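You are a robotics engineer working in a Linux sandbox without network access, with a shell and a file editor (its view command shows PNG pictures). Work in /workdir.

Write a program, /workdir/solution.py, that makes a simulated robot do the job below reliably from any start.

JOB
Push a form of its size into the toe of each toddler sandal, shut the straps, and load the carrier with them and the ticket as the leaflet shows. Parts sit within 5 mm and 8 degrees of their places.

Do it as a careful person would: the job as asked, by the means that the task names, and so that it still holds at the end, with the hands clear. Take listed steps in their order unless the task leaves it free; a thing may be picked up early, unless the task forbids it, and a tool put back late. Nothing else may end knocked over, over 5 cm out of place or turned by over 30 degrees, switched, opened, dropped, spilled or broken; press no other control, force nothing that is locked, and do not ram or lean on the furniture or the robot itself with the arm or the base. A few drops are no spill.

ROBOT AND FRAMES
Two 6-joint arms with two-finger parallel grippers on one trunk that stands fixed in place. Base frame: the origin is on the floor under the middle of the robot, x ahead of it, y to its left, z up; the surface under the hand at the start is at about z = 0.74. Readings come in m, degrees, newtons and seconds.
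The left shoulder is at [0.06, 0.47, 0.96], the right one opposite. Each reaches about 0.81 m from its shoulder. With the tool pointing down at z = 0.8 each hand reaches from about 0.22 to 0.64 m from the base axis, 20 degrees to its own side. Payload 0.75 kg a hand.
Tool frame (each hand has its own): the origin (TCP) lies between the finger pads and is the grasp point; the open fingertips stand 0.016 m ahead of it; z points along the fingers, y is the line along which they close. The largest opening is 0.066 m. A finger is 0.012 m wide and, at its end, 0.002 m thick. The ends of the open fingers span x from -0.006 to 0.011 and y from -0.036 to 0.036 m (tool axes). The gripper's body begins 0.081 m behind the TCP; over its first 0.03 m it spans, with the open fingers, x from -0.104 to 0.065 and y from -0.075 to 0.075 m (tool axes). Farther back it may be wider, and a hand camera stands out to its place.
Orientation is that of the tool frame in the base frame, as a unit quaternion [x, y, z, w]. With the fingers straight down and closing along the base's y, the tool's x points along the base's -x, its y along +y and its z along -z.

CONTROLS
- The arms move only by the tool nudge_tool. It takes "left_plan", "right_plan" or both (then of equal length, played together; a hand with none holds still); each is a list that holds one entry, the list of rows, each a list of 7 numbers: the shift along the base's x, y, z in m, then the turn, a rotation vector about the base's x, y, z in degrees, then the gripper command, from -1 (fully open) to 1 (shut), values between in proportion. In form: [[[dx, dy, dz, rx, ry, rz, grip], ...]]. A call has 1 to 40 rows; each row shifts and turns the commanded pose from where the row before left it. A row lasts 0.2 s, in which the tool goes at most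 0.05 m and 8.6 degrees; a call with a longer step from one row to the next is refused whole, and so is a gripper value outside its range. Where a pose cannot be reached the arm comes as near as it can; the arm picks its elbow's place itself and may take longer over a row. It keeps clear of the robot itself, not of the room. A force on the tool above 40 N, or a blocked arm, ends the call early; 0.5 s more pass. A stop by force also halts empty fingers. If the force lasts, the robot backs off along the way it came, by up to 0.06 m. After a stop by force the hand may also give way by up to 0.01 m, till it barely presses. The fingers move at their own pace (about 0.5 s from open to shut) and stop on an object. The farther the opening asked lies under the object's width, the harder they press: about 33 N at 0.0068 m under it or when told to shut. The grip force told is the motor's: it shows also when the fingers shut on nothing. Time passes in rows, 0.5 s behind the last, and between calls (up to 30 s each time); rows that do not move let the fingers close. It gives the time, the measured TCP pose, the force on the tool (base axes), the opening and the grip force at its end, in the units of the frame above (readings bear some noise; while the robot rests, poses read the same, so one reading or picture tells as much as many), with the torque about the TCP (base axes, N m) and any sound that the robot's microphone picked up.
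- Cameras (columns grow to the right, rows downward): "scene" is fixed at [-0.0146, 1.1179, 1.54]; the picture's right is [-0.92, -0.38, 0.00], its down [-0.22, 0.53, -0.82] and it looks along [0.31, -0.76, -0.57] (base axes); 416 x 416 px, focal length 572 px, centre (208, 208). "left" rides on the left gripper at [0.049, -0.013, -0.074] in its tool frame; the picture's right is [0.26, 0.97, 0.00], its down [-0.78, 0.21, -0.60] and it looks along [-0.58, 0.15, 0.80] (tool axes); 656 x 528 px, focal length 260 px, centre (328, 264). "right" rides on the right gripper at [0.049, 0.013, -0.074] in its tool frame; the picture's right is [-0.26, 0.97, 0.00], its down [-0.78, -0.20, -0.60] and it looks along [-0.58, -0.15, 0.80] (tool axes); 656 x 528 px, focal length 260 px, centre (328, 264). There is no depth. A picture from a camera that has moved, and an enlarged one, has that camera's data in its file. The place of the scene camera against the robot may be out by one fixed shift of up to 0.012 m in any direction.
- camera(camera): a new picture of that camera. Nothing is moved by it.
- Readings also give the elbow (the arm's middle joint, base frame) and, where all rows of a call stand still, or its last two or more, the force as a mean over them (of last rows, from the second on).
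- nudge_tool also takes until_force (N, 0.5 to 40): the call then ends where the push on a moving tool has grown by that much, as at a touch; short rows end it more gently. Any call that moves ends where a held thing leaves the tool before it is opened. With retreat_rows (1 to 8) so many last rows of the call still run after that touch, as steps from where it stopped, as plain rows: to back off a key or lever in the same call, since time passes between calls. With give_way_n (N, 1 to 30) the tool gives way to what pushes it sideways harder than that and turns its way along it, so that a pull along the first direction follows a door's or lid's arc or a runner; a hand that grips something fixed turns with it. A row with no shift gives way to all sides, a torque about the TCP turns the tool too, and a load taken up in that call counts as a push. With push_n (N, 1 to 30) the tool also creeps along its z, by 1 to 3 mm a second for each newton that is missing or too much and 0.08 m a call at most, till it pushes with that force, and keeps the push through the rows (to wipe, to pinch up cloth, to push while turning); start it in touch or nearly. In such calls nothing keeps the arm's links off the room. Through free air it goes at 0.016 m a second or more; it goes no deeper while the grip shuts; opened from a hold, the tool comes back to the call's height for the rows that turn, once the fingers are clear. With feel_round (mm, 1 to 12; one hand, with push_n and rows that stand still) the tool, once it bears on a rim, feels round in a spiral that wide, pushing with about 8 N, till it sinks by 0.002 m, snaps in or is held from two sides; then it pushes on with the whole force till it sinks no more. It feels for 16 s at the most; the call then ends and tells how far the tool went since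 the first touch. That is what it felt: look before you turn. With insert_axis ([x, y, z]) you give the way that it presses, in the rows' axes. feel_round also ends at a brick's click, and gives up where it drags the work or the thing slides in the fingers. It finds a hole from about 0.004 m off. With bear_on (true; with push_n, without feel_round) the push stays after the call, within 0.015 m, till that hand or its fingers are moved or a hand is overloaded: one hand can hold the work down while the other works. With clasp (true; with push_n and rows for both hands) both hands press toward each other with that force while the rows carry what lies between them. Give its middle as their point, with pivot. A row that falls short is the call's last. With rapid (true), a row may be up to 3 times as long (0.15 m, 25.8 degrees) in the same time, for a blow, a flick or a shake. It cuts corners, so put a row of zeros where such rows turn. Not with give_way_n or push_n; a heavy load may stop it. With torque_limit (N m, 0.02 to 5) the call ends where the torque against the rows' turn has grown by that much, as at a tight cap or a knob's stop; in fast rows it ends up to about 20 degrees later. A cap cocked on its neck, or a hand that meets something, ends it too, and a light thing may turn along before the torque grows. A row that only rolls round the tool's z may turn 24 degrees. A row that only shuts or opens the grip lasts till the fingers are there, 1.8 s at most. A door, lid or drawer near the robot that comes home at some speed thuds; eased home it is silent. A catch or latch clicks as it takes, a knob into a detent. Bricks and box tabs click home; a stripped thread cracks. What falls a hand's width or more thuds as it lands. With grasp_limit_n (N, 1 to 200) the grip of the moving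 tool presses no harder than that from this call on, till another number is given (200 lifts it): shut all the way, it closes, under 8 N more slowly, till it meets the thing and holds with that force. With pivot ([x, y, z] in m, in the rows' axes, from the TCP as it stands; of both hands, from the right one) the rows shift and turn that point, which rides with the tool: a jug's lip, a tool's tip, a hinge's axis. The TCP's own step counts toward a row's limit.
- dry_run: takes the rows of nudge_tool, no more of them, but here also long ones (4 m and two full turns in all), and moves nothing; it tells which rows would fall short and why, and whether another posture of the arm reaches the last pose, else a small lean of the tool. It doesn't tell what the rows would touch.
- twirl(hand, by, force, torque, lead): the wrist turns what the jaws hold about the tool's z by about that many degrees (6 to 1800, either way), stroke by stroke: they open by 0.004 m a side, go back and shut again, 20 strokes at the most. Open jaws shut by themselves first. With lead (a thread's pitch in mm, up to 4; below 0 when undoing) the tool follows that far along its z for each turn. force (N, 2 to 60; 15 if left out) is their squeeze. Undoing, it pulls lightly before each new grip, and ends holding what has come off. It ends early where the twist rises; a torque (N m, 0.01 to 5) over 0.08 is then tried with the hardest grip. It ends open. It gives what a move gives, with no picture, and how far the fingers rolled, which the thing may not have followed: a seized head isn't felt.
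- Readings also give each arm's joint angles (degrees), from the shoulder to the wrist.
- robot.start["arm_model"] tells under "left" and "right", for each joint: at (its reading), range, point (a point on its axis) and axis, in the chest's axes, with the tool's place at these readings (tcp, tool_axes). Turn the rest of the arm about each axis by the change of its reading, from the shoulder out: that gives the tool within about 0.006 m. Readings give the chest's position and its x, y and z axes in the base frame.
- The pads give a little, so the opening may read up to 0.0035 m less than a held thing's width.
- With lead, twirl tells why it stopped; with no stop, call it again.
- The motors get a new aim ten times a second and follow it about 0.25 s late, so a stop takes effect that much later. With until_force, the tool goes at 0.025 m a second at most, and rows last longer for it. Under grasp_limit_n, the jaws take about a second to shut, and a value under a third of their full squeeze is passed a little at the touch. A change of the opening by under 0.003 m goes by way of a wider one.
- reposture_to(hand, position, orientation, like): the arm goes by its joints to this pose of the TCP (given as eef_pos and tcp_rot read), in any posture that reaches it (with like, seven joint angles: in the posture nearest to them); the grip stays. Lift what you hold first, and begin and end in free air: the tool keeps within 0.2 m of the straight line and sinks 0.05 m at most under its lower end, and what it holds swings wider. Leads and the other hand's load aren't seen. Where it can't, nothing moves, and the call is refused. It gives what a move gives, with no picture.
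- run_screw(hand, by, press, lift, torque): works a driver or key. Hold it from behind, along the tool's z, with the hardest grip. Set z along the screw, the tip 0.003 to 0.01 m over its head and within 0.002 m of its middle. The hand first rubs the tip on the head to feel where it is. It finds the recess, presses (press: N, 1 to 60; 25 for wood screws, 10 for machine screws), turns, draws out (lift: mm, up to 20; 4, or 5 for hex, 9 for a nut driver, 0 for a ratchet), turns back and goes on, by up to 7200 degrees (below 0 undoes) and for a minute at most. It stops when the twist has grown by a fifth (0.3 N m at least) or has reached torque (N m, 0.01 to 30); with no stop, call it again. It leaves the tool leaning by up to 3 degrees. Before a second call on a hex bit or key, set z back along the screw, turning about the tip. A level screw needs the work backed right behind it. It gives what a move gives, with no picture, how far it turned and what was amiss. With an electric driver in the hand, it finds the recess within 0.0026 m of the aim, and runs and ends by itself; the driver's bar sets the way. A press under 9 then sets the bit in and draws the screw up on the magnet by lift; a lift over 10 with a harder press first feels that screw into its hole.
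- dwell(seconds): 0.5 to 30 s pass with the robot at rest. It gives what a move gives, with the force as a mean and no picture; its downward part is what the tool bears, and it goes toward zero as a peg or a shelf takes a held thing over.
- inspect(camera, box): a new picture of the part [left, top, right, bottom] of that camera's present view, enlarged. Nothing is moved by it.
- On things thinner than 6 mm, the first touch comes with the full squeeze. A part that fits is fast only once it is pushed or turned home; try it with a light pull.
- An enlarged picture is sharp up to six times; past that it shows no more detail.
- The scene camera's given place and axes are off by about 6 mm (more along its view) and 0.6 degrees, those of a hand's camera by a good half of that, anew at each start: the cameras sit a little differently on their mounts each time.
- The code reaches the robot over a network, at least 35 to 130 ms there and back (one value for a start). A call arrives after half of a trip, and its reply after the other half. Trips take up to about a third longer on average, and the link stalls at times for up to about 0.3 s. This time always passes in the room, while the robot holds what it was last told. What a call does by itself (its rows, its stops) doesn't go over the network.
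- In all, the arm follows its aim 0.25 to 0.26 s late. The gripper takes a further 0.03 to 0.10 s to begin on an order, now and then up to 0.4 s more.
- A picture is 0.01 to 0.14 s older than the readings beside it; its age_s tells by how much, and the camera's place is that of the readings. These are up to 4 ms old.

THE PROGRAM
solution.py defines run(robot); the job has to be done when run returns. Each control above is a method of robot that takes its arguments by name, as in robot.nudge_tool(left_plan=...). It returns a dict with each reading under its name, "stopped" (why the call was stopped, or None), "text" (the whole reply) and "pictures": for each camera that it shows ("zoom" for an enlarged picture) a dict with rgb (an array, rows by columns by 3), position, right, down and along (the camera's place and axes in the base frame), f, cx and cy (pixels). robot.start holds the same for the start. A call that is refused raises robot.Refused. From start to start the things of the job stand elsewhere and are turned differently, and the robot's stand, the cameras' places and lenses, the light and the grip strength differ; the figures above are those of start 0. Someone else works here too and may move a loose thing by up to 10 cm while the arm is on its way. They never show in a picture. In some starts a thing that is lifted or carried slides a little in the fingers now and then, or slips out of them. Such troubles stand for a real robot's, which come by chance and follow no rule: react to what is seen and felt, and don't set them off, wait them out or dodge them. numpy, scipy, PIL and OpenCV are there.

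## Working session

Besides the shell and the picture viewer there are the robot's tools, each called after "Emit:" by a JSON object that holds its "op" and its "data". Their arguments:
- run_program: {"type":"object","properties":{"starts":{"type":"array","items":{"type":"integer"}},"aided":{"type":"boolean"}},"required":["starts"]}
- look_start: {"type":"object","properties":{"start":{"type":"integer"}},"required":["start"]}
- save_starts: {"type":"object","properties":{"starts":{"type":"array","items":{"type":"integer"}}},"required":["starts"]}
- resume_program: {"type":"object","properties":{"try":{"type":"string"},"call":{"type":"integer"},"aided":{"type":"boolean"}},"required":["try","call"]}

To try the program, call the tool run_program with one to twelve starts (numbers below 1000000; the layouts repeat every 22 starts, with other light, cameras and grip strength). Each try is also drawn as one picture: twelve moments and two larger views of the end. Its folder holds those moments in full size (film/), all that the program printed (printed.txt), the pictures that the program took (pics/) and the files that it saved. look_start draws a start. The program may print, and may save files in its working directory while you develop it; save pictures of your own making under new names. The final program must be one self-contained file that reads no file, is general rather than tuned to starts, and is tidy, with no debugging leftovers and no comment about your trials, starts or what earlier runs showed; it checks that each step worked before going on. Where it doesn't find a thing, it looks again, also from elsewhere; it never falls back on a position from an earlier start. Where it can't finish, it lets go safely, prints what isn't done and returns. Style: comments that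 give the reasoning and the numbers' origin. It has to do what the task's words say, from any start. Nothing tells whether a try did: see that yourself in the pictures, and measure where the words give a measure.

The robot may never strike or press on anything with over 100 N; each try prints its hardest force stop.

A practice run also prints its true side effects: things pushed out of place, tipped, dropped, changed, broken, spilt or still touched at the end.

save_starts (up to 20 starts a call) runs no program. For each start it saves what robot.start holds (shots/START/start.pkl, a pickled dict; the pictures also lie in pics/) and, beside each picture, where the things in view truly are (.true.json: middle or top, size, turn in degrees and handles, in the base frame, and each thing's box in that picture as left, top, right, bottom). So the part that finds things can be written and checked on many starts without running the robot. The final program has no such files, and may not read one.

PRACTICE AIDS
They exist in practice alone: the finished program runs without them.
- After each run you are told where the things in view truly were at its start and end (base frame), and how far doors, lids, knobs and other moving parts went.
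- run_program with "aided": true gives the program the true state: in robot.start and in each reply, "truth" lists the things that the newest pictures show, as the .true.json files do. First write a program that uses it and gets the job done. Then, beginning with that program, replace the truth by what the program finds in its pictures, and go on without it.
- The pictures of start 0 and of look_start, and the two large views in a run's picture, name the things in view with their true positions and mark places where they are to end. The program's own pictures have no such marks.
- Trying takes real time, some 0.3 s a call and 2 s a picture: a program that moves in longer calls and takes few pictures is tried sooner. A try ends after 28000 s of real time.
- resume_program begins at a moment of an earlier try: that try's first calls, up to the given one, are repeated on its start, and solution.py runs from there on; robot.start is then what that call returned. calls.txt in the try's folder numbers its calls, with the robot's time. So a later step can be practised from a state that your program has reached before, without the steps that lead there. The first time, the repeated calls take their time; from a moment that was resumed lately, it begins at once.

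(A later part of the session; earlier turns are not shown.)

```bash
cd /workdir && cat src/p8_cell.py dev/e12.py mk.sh
```

```text
# ---------------------------------------------------------------- looking and getting about

# Heading, lean and side tilt (degrees, for the left hand) of the calibration views: spread so that every joint differs.
CALIBRATION_VIEWS = [(0, 10, -20), (-90, 10, 10), (170, -30, 0), (90, -10, -25), (-30, -15, 0)]
# Places (x, y, lean) for the left hand. The fingers hide much of the lower half of the picture, so it
# takes three lookouts to see one half of the table; the other three are for a second look.
LOOKOUTS = [(0.42, 0.09, 14), (0.32, 0.24, 2), (0.42, 0.38, 14)]
OTHER_LOOKOUTS = [(0.47, 0.22, 25), (0.36, 0.5, 8), (0.28, 0.06, 0)]
SIDE_BY_SIDE = [(0.53, -0.37, -0.77), (0.53, 0.37, -0.77)]      # lines of sight: 35 degrees to each side, 50 down
PARKED = (0.28, 0.46, 0)
FOUND = 0.85        # a score of identify(); things score above 1, and patches of like colour mostly under 0.75


def high_pose(arm, x, y, lean):
    return frame((x, y * arm.side, TABLE + 0.35), pointing(0, lean * DEG))


class Cell(Planner):
    """The two arms with their cameras, and what they have seen."""

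    def __init__(self, robot):
        super().__init__([Arm(robot, "left"), Arm(robot, "right")])
        self.robot, self.active = robot, None
        self.held, self.hold = None, None       # what the active hand holds, and the tool's pose in that thing's frame

    def look(self, arm, target=None, radius=None):
        """A picture of the hand's whole view, or of `radius` round the target."""
        if target is None:
            return View(arm, self.robot.camera(camera=arm.name)["pictures"][arm.name], True)
        wide = self.robot.start["pictures"][arm.name]
        size = np.array(wide["rgb"].shape[1::-1])
        local = apply(inv(arm.camera_pose(arm.joints)), target)
        half = size / 2 * np.clip(1.15 * radius / local[2] * wide["f"] / (size[1] / 2), 1 / 6, 1)
        centre = np.clip(local[:2] / local[2] * wide["f"] + (wide["cx"], wide["cy"]), half, size - half)
        corners = [int(value) for value in np.r_[centre - half, centre + half]]
        return View(arm, self.robot.inspect(camera=arm.name, box=corners)["pictures"]["zoom"], False)

    def travel(self, arm, goal):
        """Bring the hand to the goal. One arm works at a time; the other waits at its own side."""
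        if self.active not in (None, arm):
            self.park()
        self.active = arm
        if self.held:
            path = self.carrying_route(arm, self.held, self.hold, goal)
        else:
            path = self.route(arm, hand(arm.opening), arm.goal, goal, self.obstacles(), CLEAR_HEIGHT, 0.02)
        if not path:
            raise Failed(f"there is no free way for the {arm.name} arm")
        arm.follow(path)

    def park(self):
        if self.active:
            self.travel(self.active, high_pose(self.active, *PARKED))
            self.active = None

    def open_up(self, arm):
        """Lift the empty hand clear of everything and open it fully, which frees the camera's view."""
        if arm is self.active and hand(FULL_OPENING).lowest(arm.goal) < TABLE + CLEAR_HEIGHT:
            arm.move(*self.overhead(arm, hand(FULL_OPENING), arm.goal, CLEAR_HEIGHT))
        if arm.grip > -1:
            arm.set_opening(FULL_OPENING, grasp_limit_n=200)

    def look_round(self, arm, target, directions, radius=None):
        """Pictures of the target, taken as nearly along the directions as the arm can."""
        self.open_up(arm)
        poses, sights = (np.concatenate(found) for found in zip(*(self.viewpoints(arm, target, far) for far in (0.24, 0.29, 0.36))))
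        if not len(poses):
            raise Failed(f"the {arm.name} hand finds no place to look from")
        costs, views = 4 * np.linalg.norm(poses[:, :3, 3] - target, axis=1), []
        for direction in directions:
            way = np.abs(arm.solve(poses) - arm.wanted).max(axis=1)
            best = np.argmin(costs + np.arccos(np.clip(sights @ unit(direction), -1, 1)) + 0.15 * way)
            self.travel(arm, poses[best])
            views.append(self.look(arm, *((target, radius) if radius else ())))
            costs += np.maximum(30 * DEG - np.arccos(np.clip(sights @ sights[best], -1, 1)), 0) * 2       # the next from elsewhere
        return views

    def in_front(self, thing):
        """The parts of the things that may hide this one."""
        return [part for other in self.things if other not in (thing, self.carrier) and gap(other.pose, thing.pose)[0] < thing.radius + 0.15
                for part in other.placed]

    # -- calibration

    def first_sighting(self, arm):
        for place in [LOOKOUTS[0], (0.42, 0.02, 22), (0.36, 0.02, 5), (0.45, 0.2, 20)]:
            arm.swing(high_pose(arm, *place))
            view = self.look(arm)
            carrier = rough_carrier_pose(view)
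            if carrier is None:
                continue
            if self.carrier.pose is not None and abs(wrap(yaw_of(carrier) - yaw_of(self.carrier.pose))) > np.pi / 2:
                carrier = carrier @ HALF_TURN
            fit = fit_plate(view, carrier, (25, 12, 6, 3, 2))
            if fit:
                return view, carrier, fit
        raise Failed("the carrier is not to be seen")

    def calibrate(self):
        """The hands lie degrees off their readings. The carrier's outline, seen from all round, tells by how much."""
        sightings, places, views = [], [], []
        for arm in self.arms:
            arm.errors[:] = 0
            arm.set_opening(FULL_OPENING)
            arm.swing(high_pose(arm, *PARKED))
        for arm in self.arms:
            view, carrier, fit = self.first_sighting(arm)
            places = places or [carrier]
            sightings.append((arm, view.joints, 0, *fit))
            misfit, used = adjust(self.arms, sightings, places), 0
            for heading, lean, side in CALIBRATION_VIEWS:
                self.carrier.pose = places[0]
                self.leaflet_foot = self.carrier.beads[:, 0].max() + 0.015
                wish = frame(R=pointing(heading * arm.side * DEG, lean * DEG, side * arm.side * DEG))
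                options = [(gap(T, wish)[1] + 2 * aside, T) for aside in (0, 0.06, 0.12) for T in self.viewpoints(
                    arm, places[0][:3, 3] + (0, aside * arm.side, 0), 0.3, (heading + np.arange(-40, 41, 20)) * arm.side)[0]]
                if not options:
                    continue
                arm.swing(min(options, key=lambda option: option[0])[1])
                close = self.look(arm)
                fit = fit_plate(close, places[0], (30, 15, 8, 4, 2))
                if fit:
                    views.append(close)
                    sightings.append((arm, close.joints, 0, *fit))
                    misfit, used = adjust(self.arms, sightings, places), used + 1
            arm.swing(high_pose(arm, *PARKED))
            if used < 4 or misfit.max() > 4:
                raise Failed("the views of the carrier do not agree")
        # The plate's outline is the same either way round; the white ticket holder tells which it is.
        rim = self.carrier.at(np.eye(4)).holder_beads[:, :3]
        for view in views:
            view.pose = view.arm.camera_pose(view.joints)
        self.carrier.pose = max(places[0], places[0] @ HALF_TURN,
                                key=lambda T: is_table(self.carrier.at(T).colours_in(views, rim)).mean())

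    # -- finding things

    def track_carrier(self, views, reaches=(8, 4, 2)):
        """Follow the carrier, and its load with it, to where the views show it."""
        carrier, fits = self.carrier, []
        views = sorted(views, key=lambda view: -shown(view, carrier))[:3]
        for slack in 0, 0.03, 0.12:
            with self.supposing():
                if slack:
                    guesses = [carrier.at(carrier.pose @ frame(R=rot(2, turn * slack))) for turn in np.linspace(-6, 6, 21)]
                    self.move_carrier(search(views, guesses, slack)[0][1].pose)
                for rounds in (14, 8, 4), reaches:       # the load, which hides part of the plate, moves along in between
                    pose, share, length = fit_outline(views, carrier, rounds, hiding=self.in_front(carrier))
                    self.move_carrier(pose)
            fits.append((share * (length > 0.25), pose))
            if fits[-1][0] > 0.75:      # its long sides alone, which fit anywhere along it, give up to 0.6
                break
        share, pose = max(fits, key=lambda fit: fit[0])
        if share < 0.45:
            raise Failed("the carrier is not where it was")
        self.move_carrier(pose)

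    def candidates(self, kinds, place, views):
        """What may stand at the place, by the three best views of it: (score, thing), the best first."""
        guess = kinds[0].at(flat(*place, 0, self.support(place) + kinds[0].rest))
        views = sorted((view for view in views if shown(view, guess) > 0.5),
                       key=lambda view: gap(view.pose, guess.pose)[0] - shown(view, guess))[:3]
        options = identify(views, kinds, guess.pose) if views else []
        for _, thing in list(options):
            if isinstance(thing, Form) and tilt_of(thing.pose) < DEG and gap(self.laid(thing).pose, thing.pose)[0] > MM:
                options.append(refine(views, self.laid(refine(views, self.laid(thing))[1])))
        return sorted(options, key=lambda option: -option[0])

    def find(self, wanted, views):
        """Give each of the wanted things, which are alike in colour, its place; None where there is none for it.

        Returns the places that deserve a closer look.
        """
        kinds, places, spots = list({thing.name: thing for thing in wanted}.values()), [], []
        loaded = [apply(thing.pose, thing.parts[0]) for thing in self.load if isinstance(thing, Sandal)]
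        for view in views:
            for place in blobs(view, kinds[0]):
                if all(np.linalg.norm(place - other) > 0.03 for other in places) and not any(within(sole, place, 0) for sole in loaded):
                    places.append(place)
        found = [self.candidates(kinds, place, views) for place in places]
        for options in sorted(filter(None, found), key=lambda options: -options[0][0]):
            if all(gap(options[0][1].pose, other[0][1].pose)[0] > 0.04 for other in spots):
                spots.append(options)
        best = [[max((option for option in options if option[1].name == thing.name), key=lambda option: option[0], default=(0, thing))
                 for options in spots] for thing in wanted]
        # The spare forms lie beyond the leaflet's foot.
        scores = np.array([[score and score - 5 * max(seen.pose[0, 3] - self.leaflet_foot - 0.08 * (seen.name == "ticket"), 0)
                            for score, seen in row] for row in best])
        for thing in wanted:
            thing.pose = None
        for row, column in zip(*linear_sum_assignment(scores, maximize=True)):
            if scores[row, column] > FOUND:
                wanted[row].pose = best[row][column][1].pose
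        lacking = any(thing.pose is None for thing in wanted)
        return [apply(seen.pose, seen.middle) for (score, seen), *_ in spots if seen.pose[0, 3] < self.leaflet_foot + 0.1
                and (lacking and 0.4 < score < FOUND + 0.15 or score > FOUND and tilt_of(seen.pose) > 40 * DEG)][:3]

    def nearest_arm(self, point):
        return min(self.arms, key=lambda arm: np.linalg.norm(arm.shoulder - point) - 0.12 * (arm is self.active))

    def check_carrier(self, arm):
        self.track_carrier(self.look_round(arm, self.carrier.pose[:3, 3], [(0.3, 0, -1)]))

    def survey(self):
        """Look over the whole table and find all that is not on the carrier yet."""
        groups = [[thing for thing in group if thing not in self.load]
                  for group in (self.sandals[:2], self.sandals[2:], self.forms, [self.ticket])]
        views = []
        for lookouts in LOOKOUTS, OTHER_LOOKOUTS:
            for arm in sorted(self.arms, key=lambda arm: arm is not self.active):
                self.open_up(arm)
                for place in lookouts:
                    self.travel(arm, high_pose(arm, *place))
                    views.append(self.look(arm))
            if lookouts is LOOKOUTS:
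                self.track_carrier(views, (14, 8))
                self.check_carrier(self.nearest_arm(self.carrier.pose[:3, 3]))
            for group in filter(None, groups):
                if doubtful := self.find(group, views):
                    for place in doubtful:
                        with contextlib.suppress(Failed):
                            views += self.look_round(self.nearest_arm(place), place, SIDE_BY_SIDE, group[0].radius + 0.05)
                    self.find(group, views)
            groups = [group for group in groups if any(thing.pose is None for thing in group)]
            if not groups:
                break
        if self.ticket.pose is not None and self.support(self.ticket.pose[:3, 3]) == TABLE:
            self.stand.pose = raised(self.ticket.pose, -Ticket.rest)
        if self.floor is None:
            self.floor = np.vstack([thing.beads for thing in self.things if thing not in (self.stand, self.ticket)])
RESUME=None
MOST_TRIES=4
def run(robot):
    robot=Counting(robot); t=time.process_time(); j=None
    try:
        if RESUME:
            j,_=restore(robot,*RESUME)
        else:
            j=Job(robot)
            j.calibrate(); j.survey()
            for th in j.things: note(th.name,ps(th.pose))
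        j.work()
        j.open_up(j.active); j.park()
        print('left',[e[0] for e in j.due()],{k:v for k,v in j.tries.items() if v>1})
    except Exception as e: print('FAILED',repr(e)); note(traceback.format_exc())
    finally: print('calls',robot.n,'pics',len(LOG),'cpu %.0f'%(time.process_time()-t)); save(errors=[a.errors for a in j.arms],carrier=j.carrier.pose)
#!/bin/bash
cd /workdir; cat src/p*.py dev/devlib.py dev/$1.py > solution.py; cat src/p*.py dev/devlib.py > dev/lib.py; python3 -m py_compile solution.py
```

```bash
cd /workdir && cat src/p7_plan.py
```

```text
# ---------------------------------------------------------------- planning

# Choices are made by cost: 1 is about a 20 degree tilt of the hand, a joint at the end of its range, or 3.5 mm of room.
STOP_COST = 3           # of putting a thing down on the way, to take it up anew
SLIP_COST = 11          # of lifting a form high by its sloping walls
CLEAR_HEIGHT = 0.125    # above the table: over the open straps, which are the tallest things
CARRYING_HEIGHT = 0.014
# The fingers go down behind a form nearly shut. Wider apart (size 24), they keep its rear square.
ENTRY_OPENING, CRADLE_OPENING = 0.004, 0.015
FORM_ATTITUDES = [(roll * DEG, pitch * DEG) for roll in (16, 9, 0, -7, 22) for pitch in (9, 0, 18, -7)]


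def risk(room):
    """The cost of passing something this closely; the hand's scatter is about a millimetre."""
    return 10 * np.exp(-np.maximum(room, -0.01) / (1.5 * MM))


def strain(arm, ways):
    """For each row of poses, a cost for coming near the ends of the working range; infinite beyond them."""
    margin = arm.margin(ways).min(axis=-1)
    return np.where(margin > 0.5 * DEG, np.exp(-margin / (4 * DEG)), np.inf)


def approach(T):
    """The way out from a hold: up till the tips are free, then back along the fingers, so that the camera sees the thing."""
    return np.stack([T, raised(T, 0.012), raised(T, 0.025), backed(raised(T, 0.025), 0.04)], axis=-3)


def way_out(solid, T, obstacles, axes, rise):
    """Climb from T in small steps, each time stepping aside (along `axes`) to where there is most room.

    Returns the poses and the least room on the way. Backward, it is the way in.
    """
    sidesteps = np.array(list(itertools.product((0, -2, 2, -4, -6), (0, -1, 1), [3.0]))) * MM
    penalty = 0.12 * np.linalg.norm(sidesteps[:, :2], axis=1)
    way, least = [T], solid.room(T, obstacles, 0.012)
    while way[-1][2, 3] < T[2, 3] + rise and least > -2 * MM:
        options = np.repeat(way[-1][None], len(sidesteps), axis=0)
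        options[:, :3, 3] += sidesteps @ axes.T
        room = solid.room(options, obstacles, 0.008)
        best = np.argmax(room - penalty)
        way.append(options[best])
        least = min(least, room[best])
    return way, least


def first_touch(solid, T, direction, beads):
    """The pose at which the solid first touches the beads, coming along the direction through T."""
    line = np.array([shifted(T, step * np.asarray(direction)) for step in np.arange(-0.03, 0.02, 0.5 * MM)])
    return line[np.argmin(np.maximum(solid.room(line, beads, 0.003), 0))]


def spread_out(poses, points):
    """Where the points lie, seen from above, with each of the poses."""
    return points @ poses[:, :2, :3].transpose(0, 2, 1) + poses[:, None, :2, 3]


def within(corners, points, margin):
    """Whether the points lie in the convex hull of the corners, seen from above and widened by the margin."""
    edges = ConvexHull(corners[:, :2]).equations
    return np.all(points[..., :2] @ edges[:, :2].T + edges[:, 2] < margin, axis=-1)


def slants(headings, leans, sides):
    """Hand orientations (from angles in degrees) with their costs."""
    return [(pointing(heading * DEG, lean * DEG, side * DEG), abs(lean - 10) / 50 + abs(side) / 40)
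            for heading, lean, side in itertools.product(headings, leans, sides)]


def tip_ways(pose, points, orientations):
    """For each of the (orientation, cost), the poses that lead the fingertips along points of the frame `pose`, and the costs."""
    hands = np.array([tips_at(np.zeros(3), R) for R, _ in orientations])
    return pose @ np.array([frame(point) for point in points]) @ hands[:, None], [cost for _, cost in orientations]


class Planner:
    """Chooses arms, holds and ways, from where the things are believed to be."""

    def __init__(self, arms):
        self.arms, self.carrier, self.stand, self.ticket = arms, Carrier(), Stand(), Ticket()
        self.sandals = [Sandal(*key) for key in Carrier.pockets]
        self.forms = [Form(sandal.size) for sandal in self.sandals]
        self.load = []                  # what rides on the carrier
        self.leaflet_foot = np.inf
        self.floor = None               # points where things have stood: between them there is surely table

    @property
    def things(self):
        return [thing for thing in [self.carrier, self.stand, self.ticket, *self.sandals, *self.forms] if thing.pose is not None]

    def obstacles(self, *without, near=None):
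        """Beads of the things. Those off the carrier were mostly seen only from afar, so they are given 4 mm more."""
        found = np.vstack([np.zeros((0, 4))] + [thing.beads + (0, 0, 0, 4 * MM * (thing not in self.load + [self.carrier]))
                                                for thing in self.things if thing not in without])
        return found if near is None else found[np.linalg.norm(found[:, :3] - near[:3, 3], axis=1) < 0.3]

    def forms_for(self, sandal):
        return [form for form in self.forms if form.size == sandal.size and form.pose is not None]

    def support(self, points):
        """The height of the table or the plate under the points."""
        local = (points[..., :2] - self.carrier.pose[:2, 3]) @ self.carrier.pose[:2, :2]
        return TABLE + PLATE_TOP * np.all(np.abs(local) < PLATE_HALF, axis=-1)

    def laid(self, form):
        """An upright form as it comes to rest where it is: as low as it can, with part of its rim perhaps on the plate."""
        pose, rim = flat(*form.pose[:2, 3], yaw_of(form.pose)), form.rim
        heights = self.support(apply(pose, rim)) - TABLE
        z, along, across = linprog((1, -5 * MM, 0), -np.c_[np.ones(len(rim)), rim[:, :2]], -heights, bounds=(None, None)).x
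        return form.at(pose @ frame((0, 0, z), rot(1, -np.arcsin(along)) @ rot(0, np.arcsin(across))))

    def move_carrier(self, pose):
        pose = flat(*pose[:2, 3], yaw_of(pose))     # made anew, lest rounding errors compound
        for thing in self.load:
            thing.pose = pose @ inv(self.carrier.pose) @ thing.pose
        self.carrier.pose = pose

    @contextlib.contextmanager
    def supposing(self):
        """Try out changes to the things, and undo them afterward."""
        before, load = [(thing, dict(vars(thing))) for thing in self.things], list(self.load)
        try:
            yield
        finally:
            self.load = load
            for thing, state in before:
                thing.__dict__ = state

    # -- getting about

    def past_leaflet(self, solid, poses):
        """How far the solid sticks out beyond a plane that leans back by 25 degrees, in front of the leaflet."""
        normal = np.array([1, 0, -np.tan(25 * DEG)])
        levels = normal @ np.asarray(poses)[..., :3, :]
        return (levels[..., :3] @ solid.corners.T).max(axis=-1) + levels[..., 3] - normal @ (self.leaflet_foot, 0, TABLE)

    def overhead(self, arm, solid, T, height):
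        """Poses from T up to where the solid is `height` above the table, then back from the leaflet."""
        up = raised(T, max(TABLE + height - solid.lowest(T), 0))
        inward = unit((arm.shoulder - up[:3, 3]) * (1, 1, 0))
        up = next((U for U in (shifted(up, inward * step) for step in (0, 0.01, 0.025, 0.05)) if arm.margin(U) > 0), up)
        return [up, shifted(up, (-max(self.past_leaflet(solid, up) + 0.015, 0), 0, 0))]

    def route(self, arm, solid, start, goal, obstacles, least_height, clearance):
        """Joint angles up, across and down to the goal, no higher than it takes to pass everything; None if there is no way."""
        for height in np.arange(least_height, 0.3, 0.012):
            out, back = (self.overhead(arm, solid, T, height) for T in (start, goal))
            try:
                legs = arm.straight_path(start, out, 0.015), arm.straight_path(goal, [goal] + back, 0.015)
            except Failed:
                continue
            across = arm.joint_path(legs[0][-1], legs[1][-1])
            poses = np.array([arm.tool_pose(q) for q in across])
            # A blend of joint angles rises or dips on the way; where the arm allows, that is evened out.
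            even, heights = poses.copy(), solid.lowest(poses)
            even[:, 2, 3] += np.linspace(heights[0], heights[-1], len(poses)) - heights
            if arm.margin(even).min() > 0:
                across, poses = list(arm.solve(even)), even
            if (solid.lowest(poses).min() > TABLE + least_height - 0.007 and self.past_leaflet(solid, poses).max() < 0.005
                    and solid.room(poses, obstacles).min() > clearance):
                return legs[0] + across + legs[1][-2::-1]
        return None

    def carrying_route(self, arm, thing, hold, goal):
        """The route on which a slip would do least harm.

        What falls under 3 cm stays upright. So the thing is turned and brought near while it is low over free
        table, and only then lifted over what is in the way.
        """
        solid, obstacles = hand(arm.opening).joined(thing.solid, inv(hold)), self.obstacles(thing)

        def leg(start, end):
            return self.route(arm, solid, start, end, obstacles, CARRYING_HEIGHT, 0.012)

        def harm(path):
            poses = [arm.tool_pose(q) for q in path]
            motion = [np.dot(gap(*pair), (1, 0.3)) for pair in zip(poses, poses[1:])]
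            return motion @ np.interp(solid.lowest(poses[1:]) - TABLE, (0.03, 0.06), (0.15, 1))

        here, there = arm.goal @ inv(hold), goal @ inv(hold)
        places = here[:2, 3] + box(np.arange(-0.3, 0.31, 0.03), np.arange(-0.6, 0.61, 0.03), [0])[:, :2]
        halts = np.array([flat(*place, yaw_of(there), TABLE + CARRYING_HEIGHT) for place in places[within(self.floor, places, 0)]]) @ hold
        halts = halts[arm.margin(halts) > 2 * DEG]
        detours = np.linalg.norm(halts[:, None, :2, 3] - [arm.goal[:2, 3], goal[:2, 3]], axis=-1)
        halts, detours = (array[solid.room(halts, obstacles) > 0.014] for array in (halts, detours))
        chosen = {index for weights in [(0.2, 1), (1, 1), (1, 0.2)] for index in np.argsort(detours @ weights)[:4]}
        legs = [(leg(arm.goal, halts[index]), leg(halts[index], goal)) for index in chosen]
        return min(filter(None, [leg(arm.goal, goal)] + [first + last for first, last in legs if first and last]), key=harm, default=None)

    def viewpoints(self, arm, target, distance, headings=range(-180, 180, 15)):
        """Reachable tool poses, high above the things, whose camera sees the target well clear of the fingers.

        Returns the poses and the lines of sight.
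        """
        mount, solid = arm.camera_mount(), hand(FULL_OPENING)
        turns = np.array([R for R, _ in slants(headings, range(-45, 31, 10), range(-30, 31, 10))])
        sights = turns @ mount[:3, :3] @ unit(np.array([0, -0.4, 1]))
        poses = np.array([frame(target - distance * sight - R @ mount[:3, 3], R) for R, sight in zip(turns, sights)])
        usable = ((arm.margin(poses) > 3 * DEG) & (solid.lowest(poses) > TABLE + CLEAR_HEIGHT)
                  & (self.past_leaflet(solid, poses) < -0.015))
        return poses[usable], sights[usable]

    # -- carrying things

    def reach_costs(self, thing, poses):
        """The cost of each arm (second last axis) and hold (last axis) with the thing at the poses, were it alone."""
        holds = poses[..., None, :, :] @ thing.holds
        ways = np.stack([holds, raised(holds, 0.07), approach(holds)[..., -1, :, :]], axis=-3)
        tips = TIP_EDGE @ np.swapaxes(holds[..., :3, :3], -1, -2) + holds[..., None, :3, 3]
        clear = (BODY.lowest(holds) > TABLE + 8 * MM) & np.all(tips[..., 2] > self.support(tips), axis=-1)
        return np.stack([np.where(clear, strain(arm, ways), np.inf) for arm in self.arms], axis=-2) + thing.hold_costs / 2

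    def accesses(self, thing, pose, wanted=True):
        """For each arm and hold, the cost of taking the thing up from this pose or putting it down there."""
        costs = np.where(wanted, self.reach_costs(thing, pose), np.inf)
        usable = np.isfinite(costs).any(axis=0)
        obstacles = np.vstack([self.obstacles(thing, near=pose), thing.at(pose).beads])
        room = hand(thing.approach_opening).room(approach(pose @ thing.holds[usable]), obstacles, 0.012).min(axis=1, initial=1)
        costs[:, usable] += np.where(room > 1.5 * MM, risk(room), np.inf)
        return costs

    def stops(self, thing):
        """Free places to put a thing down on the way, and the room round them."""
        poses = np.array([flat(x, y, yaw * DEG) for x in np.arange(0.24, 0.7, 0.025) for y in np.arange(-0.55, 0.56, 0.025)
                          for yaw in range(0, 360, 30)]) @ frame(-thing.middle * (1, 1, 0))
        feet = spread_out(poses, thing.solid.corners[ConvexHull(thing.solid.corners[:, :2]).vertices])
        poses = poses[within(self.floor, feet, 0.01).all(axis=1) & (feet[..., 0].max(axis=1) < self.leaflet_foot - 0.02)]
        on_plate = self.support(poses[:, :3, 3]) > TABLE
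        poses, on_top = poses[~on_plate], raised(poses[on_plate], PLATE_TOP)
        # For a sandal, the carrier's top may be the only free place that both arms reach.
        on_top = on_top[self.stands_level(thing, on_top)] if isinstance(thing, Sandal) else self.props(thing)
        others = np.vstack([self.obstacles(thing, self.carrier)[::3], self.carrier.holder_beads])
        room = np.r_[thing.solid.room(poses, self.obstacles(thing)[::3], 0.04), thing.solid.room(on_top, others, 0.04)]
        return np.r_[poses, on_top][room > 0.012], room[room > 0.012]

    def props(self, form):
        """Poses in which a form leans with its nose on the edge of the plate; its widest place is then 6 mm off the table."""
        edge = 12 * MM * form.scale
        leant = frame((0, 0, PLATE_TOP), rot(1, -np.arcsin(PLATE_TOP / (edge + FORM_FOOT * form.scale * MM)))) @ frame((-edge, 0, 0))
        return np.array([self.carrier.pose @ frame(R=rot(2, k * np.pi / 2)) @ frame((-PLATE_HALF[k % 2], along, 0)) @ leant
                         for k in range(4) for along in np.linspace(-1, 1, 25) * (PLATE_HALF[1 - k % 2] - 0.04)])

    def stands_level(self, sandal, poses):
        """Whether the plate between the pockets bears the sole for 20 mm on all sides of its middle."""
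        sole = box(np.linspace(-70, 70, 21), np.linspace(-28, 28, 7), [0]) * sandal.scale * MM
        points = spread_out(inv(self.carrier.pose) @ poses, sole)
        borne = np.all(np.abs(points) < PLATE_HALF - 0.005, axis=-1)
        for other in self.sandals:
            borne &= ~within(apply(Carrier.pockets[other.size, other.foot], other.parts[0][::2]), points, 0.006)
        reaches = np.where(borne[..., None], sole[:, :2] @ rounded(0, 330, 12, 2).T, 0)
        return reaches.max(axis=1).min(axis=1) > 0.02

    def transfer(self, thing, goals):
        """How to bring the thing to its use, given what each arm and hold costs there.

        Returns the cost, the arm and the hold to take it with, and where to put it down on the way (or None).
        """
        picks = self.accesses(thing, thing.pose)
        cost, choice, stop = (picks + goals).min(), picks + goals, None
        if cost > picks.min() + goals.min() + STOP_COST:
            stops, room = self.stops(thing)
            extra = STOP_COST + thing.haul_cost * np.linalg.norm(stops[:, :3, 3] - thing.pose[:3, 3], axis=1) + (0.04 - room) / 0.03
            there = self.reach_costs(thing, stops)
            least = (picks + there).min(axis=(1, 2)) + (there + goals).min(axis=(1, 2)) + extra
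            for k in np.argsort(least)[:200]:
                if least[k] > cost - 0.2:
                    break
                there = self.accesses(thing, stops[k], np.isfinite(picks) | np.isfinite(goals))
                total = (picks + there).min() + (there + goals).min() + extra[k]
                if total < cost:
                    cost, choice, stop = total, picks + there, stops[k]
        arm, index = np.unravel_index(choice.argmin(), choice.shape)
        return cost, self.arms[arm], thing.holds[index], stop

    def insertion(self, arm, form, sandal, hold, limit=15):
        """The cheapest way to bring a held form into the mouth of the toe: (cost, tool poses from the release upward).

        The fingers have to pass between the heel wall's posts and the open strap, which takes the hand
        rolled away from the strap or leaning well back. The form is let go 3 mm above the footbed.
        """
        best = limit, None
        solid = hand(form.width + 2 * MM).joined(form.solid, inv(hold))
        obstacles = self.obstacles(form, near=sandal.pose)
        for roll, pitch in FORM_ATTITUDES:
            R = rot(1, pitch) @ rot(0, -sandal.foot * roll)
            height = FOOTBED * sandal.scale * MM + 3 * MM - solid.lowest(frame(R=R) @ hold)
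            releases = np.array([sandal.pose @ frame(((nose - FORM_HALF_LENGTH) * sandal.scale * MM, y * MM, height), R) @ hold
                                 for nose in (34, 37, 40, 43) for y in (0, -1.5, 1.5)])
            if arm.margin(releases[0]) < 0 or BODY.lowest(releases[0]) < TABLE + PLATE_TOP + 5 * MM:
                continue
            room = solid.room(releases, obstacles, 0.006)
            fuss = abs(roll) / (20 * DEG) + abs(pitch) / (30 * DEG)
            if 2 * risk(room.max()) + fuss > best[0]:
                continue
            way, room = way_out(solid, releases[room.argmax()], obstacles, sandal.pose[:3, :3], 0.054)
            cost = 2 * risk(room) + fuss + strain(arm, way[::3] + [raised(way[-1], 0.02)])
            if cost < best[0]:
                best = cost, way
        return best if best[1] else (np.inf, None)

    def insertions(self, form, sandal):
        """For each arm and hold, the cost of the insertion that it allows; those far above the best of their kind are left out."""
        costs = np.full((len(self.arms), len(form.holds)), np.inf)
        firm = np.array([form.is_firm(hold) for hold in form.holds])
        for index, k in itertools.product(np.argsort(form.hold_costs), range(len(self.arms))):
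            limit = min(costs[:, firm == firm[index]].min() + STOP_COST + 1, 15)
            costs[k, index] = self.insertion(self.arms[k], form, sandal, form.holds[index], limit)[0]
        return costs + SLIP_COST * ~firm

    # -- strokes with the fingertips

    def stroke(self, ways, costs, openings, obstacles, onward=(0, 0, 0)):
        """The cheapest of the ways (rows of tool poses, with an opening for each): (cost, arm, poses).

        The arm must also be able to go `onward` from the last pose, and to lift off.
        """
        last = shifted(ways[:, -1:], onward)
        ends = np.concatenate([raised(ways[:, :1], 0.03), ways, last, raised(last, 0.06)], axis=1)
        costs = np.array([strain(arm, ends) for arm in self.arms]) + costs
        costs[:, BODY.lowest(ways).min(axis=1) < TABLE + PLATE_TOP + 5 * MM] = np.inf
        openings, best = np.broadcast_to(openings, ways.shape[1]), (np.inf, None, None)
        for index in np.argsort(costs.min(axis=0))[:80]:
            if costs[:, index].min() >= best[0]:
                break
            room = min(hand(opening).room(ways[index, openings == opening], obstacles, 0.012).min() for opening in set(openings))
            if (cost := costs[:, index].min() + risk(room)) < best[0]:
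                best = cost, self.arms[costs[:, index].argmin()], ways[index]
        return best

    def form_stroke(self, sandal, form):
        """Down between the heel wall and the form (3 poses), a nudge (3), back to open wider (1), and on to home.

        There is only room to go down with the fingers leaning over the form. But so they would bear down on its
        lip and swing it round, so they lean the other way while they nudge it.
        """
        x, y, _ = apply(inv(sandal.pose) @ form.pose, mm(-FORM_HALF_LENGTH, 0, 0) * sandal.scale) / sandal.scale / MM
        x = min(x, -17)
        tips = mm((x - 3, y, 72), (x - 4, y, 53), (x - 6.5, y, 42), (x, y, 39), (x + 8, y, 37), (x + 20, y, 37),
                  (x + 15, y, 37), *np.linspace((x + 22, y, 37), (6, 0, 37), 3)) * sandal.scale
        ways, costs = [], []
        for turned, entry, lean, side in itertools.product((0, 1), range(-35, 16, 10), range(-15, 36, 10), range(-15, 16, 5)):
            # The finger is a wedge: its two edges slope by 21 and 11 degrees. Leans are taken from its middle line.
            leans = np.r_[[entry] * 3, np.array([0.6, 0.25]) * (entry - lean) + lean, [lean] * 5] + (-5 if turned else 5)
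            turns = [rot(0, side * DEG) @ leaning(angle * DEG, turned) for angle in leans]
            ways.append([sandal.pose @ frame(tip - R @ TIP_EDGE[turned], R) for tip, R in zip(tips, turns)])
            costs.append(max(15 - lean, 0) / 10 + abs(lean - entry) / 80 + abs(side) / 10)
        openings = [ENTRY_OPENING] * 6 + [CRADLE_OPENING * sandal.scale] * 4
        costs += risk(hand(ENTRY_OPENING).room(np.array(ways)[:, 2], form.beads, 0.012))
        obstacles = np.vstack([sandal.beads, self.obstacles(form, sandal, near=sandal.pose)])
        obstacles[:len(sandal.body_beads), 3] -= 2 * MM     # a brush against the heel wall only shifts the sandal in its pocket
        return self.stroke(np.array(ways), costs, openings, obstacles)

    def side_stroke(self, sandal, form, side):
        """Down beside the lip of a form that lies askew in the toe, on its left (side 1) or its right (-1)."""
        x, y, _ = apply(inv(sandal.pose) @ form.pose, mm(6 - FORM_HALF_LENGTH, 0, 0) * sandal.scale)
        orientations = slants(range(0, 360, 30), range(-20, 41, 10), range(-30, 31, 10))
        ways, costs = zip(*(tip_ways(sandal.pose, mm((0, side * out, 75), (0, side * out, 55), (0, side * out, 38)) * sandal.scale + (x, y, 0),
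                                     orientations) for out in (20, 25)))
        return self.stroke(np.concatenate(ways), np.concatenate(costs), 0, np.vstack([form.beads, self.obstacles(near=sandal.pose)]))

    def strap_stroke(self, sandal):
        """Down outside the strap, then round its hinge with it, to just over its crown as it lies shut."""
        arc = [HINGE + radius * np.array([np.cos(angle * DEG), np.sin(angle * DEG)])
               for angle, radius in [(52, 68), (70, 66), (90, 65), (110, 64), (125, 64)]]
        outside = 96 + 0.8 * max(sandal.strap - STRAP_OPEN, 0) / DEG
        line = np.array([(outside, 110), (outside, 74), *arc, (-6, 68)])
        tips = np.c_[np.full(len(line), np.mean(STRAP_EDGES)), line * (-sandal.foot, 1)] * sandal.scale * MM
        obstacles = np.vstack([self.obstacles(sandal, near=sandal.pose), sandal.beads[:len(sandal.body_beads)]])
        return self.stroke(*tip_ways(sandal.pose, tips, slants(range(0, 360, 30), range(-20, 51, 10), range(-30, 31, 10))), 0, obstacles)

    def carrier_stroke(self, shift):
        """Push the carrier at its end by a shift (in its own frame); two open fingers keep it from turning."""
        swept = np.array([self.carrier.pose @ frame(share * shift) @ inv(self.carrier.pose) for share in (0.5, 1)])
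        others = self.obstacles(self.carrier, *self.load)
        if min(thing.solid.room(swept @ thing.pose, others).min() for thing in [self.carrier] + self.load) < 0.008:
            return np.inf, None, None
        edge = -shift / abs(shift[1]) * PLATE_HALF[1] + (0, 0, 0.005)       # in line with the carrier's middle
        clear = mm(0, -np.sign(shift[1]), 0)
        tips = [edge + 22 * clear + (0, 0, z) for z in (0.09, 0.06, 0.035, 0.015, 0)] + [edge + 12 * clear]
        return self.stroke(*tip_ways(self.carrier.pose, tips, slants((-90, 90), range(-40, 46, 5), (-3, 0, 3))), FULL_OPENING,
                           self.obstacles(self.carrier), self.carrier.pose[:3, :3] @ (shift - 10 * clear))

    # -- where the carrier should stand

    def seating_cost(self, sandal):
        goals = self.accesses(sandal, self.carrier.place_of(sandal))
        return goals.min() + max(self.transfer(sandal, goals)[0] - 3 * STOP_COST, 0) if goals.min() < np.inf else np.inf

    def stuffing_cost(self, sandal):
        """The cost of all that is to be done to the sandal once it is in its pocket."""
        with self.supposing():
            sandal.pose, sandal.strap = self.carrier.place_of(sandal), sandal.strap_rest
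            self.load.append(sandal)
            form = Form(sandal.size, sandal.pose @ frame(mm(-8, 0, FOOTBED * sandal.scale)))
            taking = min((self.accesses(other, other.pose).min() for other in self.forms_for(sandal)), default=0)
            return taking + self.insertions(form, sandal).min() + self.form_stroke(sandal, form)[0] + self.strap_stroke(sandal)[0]

    def ticket_plan(self):
        """The cost, the arm, the hold and the ticket's pose in the holder; it may face either way."""
        picks = self.accesses(self.ticket, self.ticket.pose)
        places = [self.carrier.pose @ Carrier.slot @ turn for turn in (np.eye(4), HALF_TURN)]
        costs = np.array([picks + self.accesses(self.ticket, place) for place in places])
        place, arm, index = np.unravel_index(costs.argmin(), costs.shape)
        return costs.min(), self.arms[arm], self.ticket.holds[index], inv(self.carrier.pose) @ places[place]

    def best_shift(self, cost_of, easy):
        """How far to push the carrier along, if the next stage is not easy where it stands.

        Between the arms, the far side of the table is at the very end of their reach.
        """
        best, best_shift = cost_of(), None
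        for length, slant, way in itertools.product((25, 50, 75, 100, 130), (0, -0.25, 0.25), (1, -1)) if best > easy else []:
            shift = mm(slant, way, 0) * length
            cost = 1 + 15 * length * MM + 2 * abs(slant)
            if cost + easy / 2 < best and (self.carrier.pose[:3, :3] @ shift)[0] < 0.008:       # not toward the leaflet
                cost += self.carrier_stroke(shift)[0]
                with self.supposing():
                    self.move_carrier(self.carrier.pose @ frame(shift))
                    if cost + easy / 2 < best and (cost := cost + cost_of()) < best:
                        best, best_shift = cost, shift
        return best_shift
```

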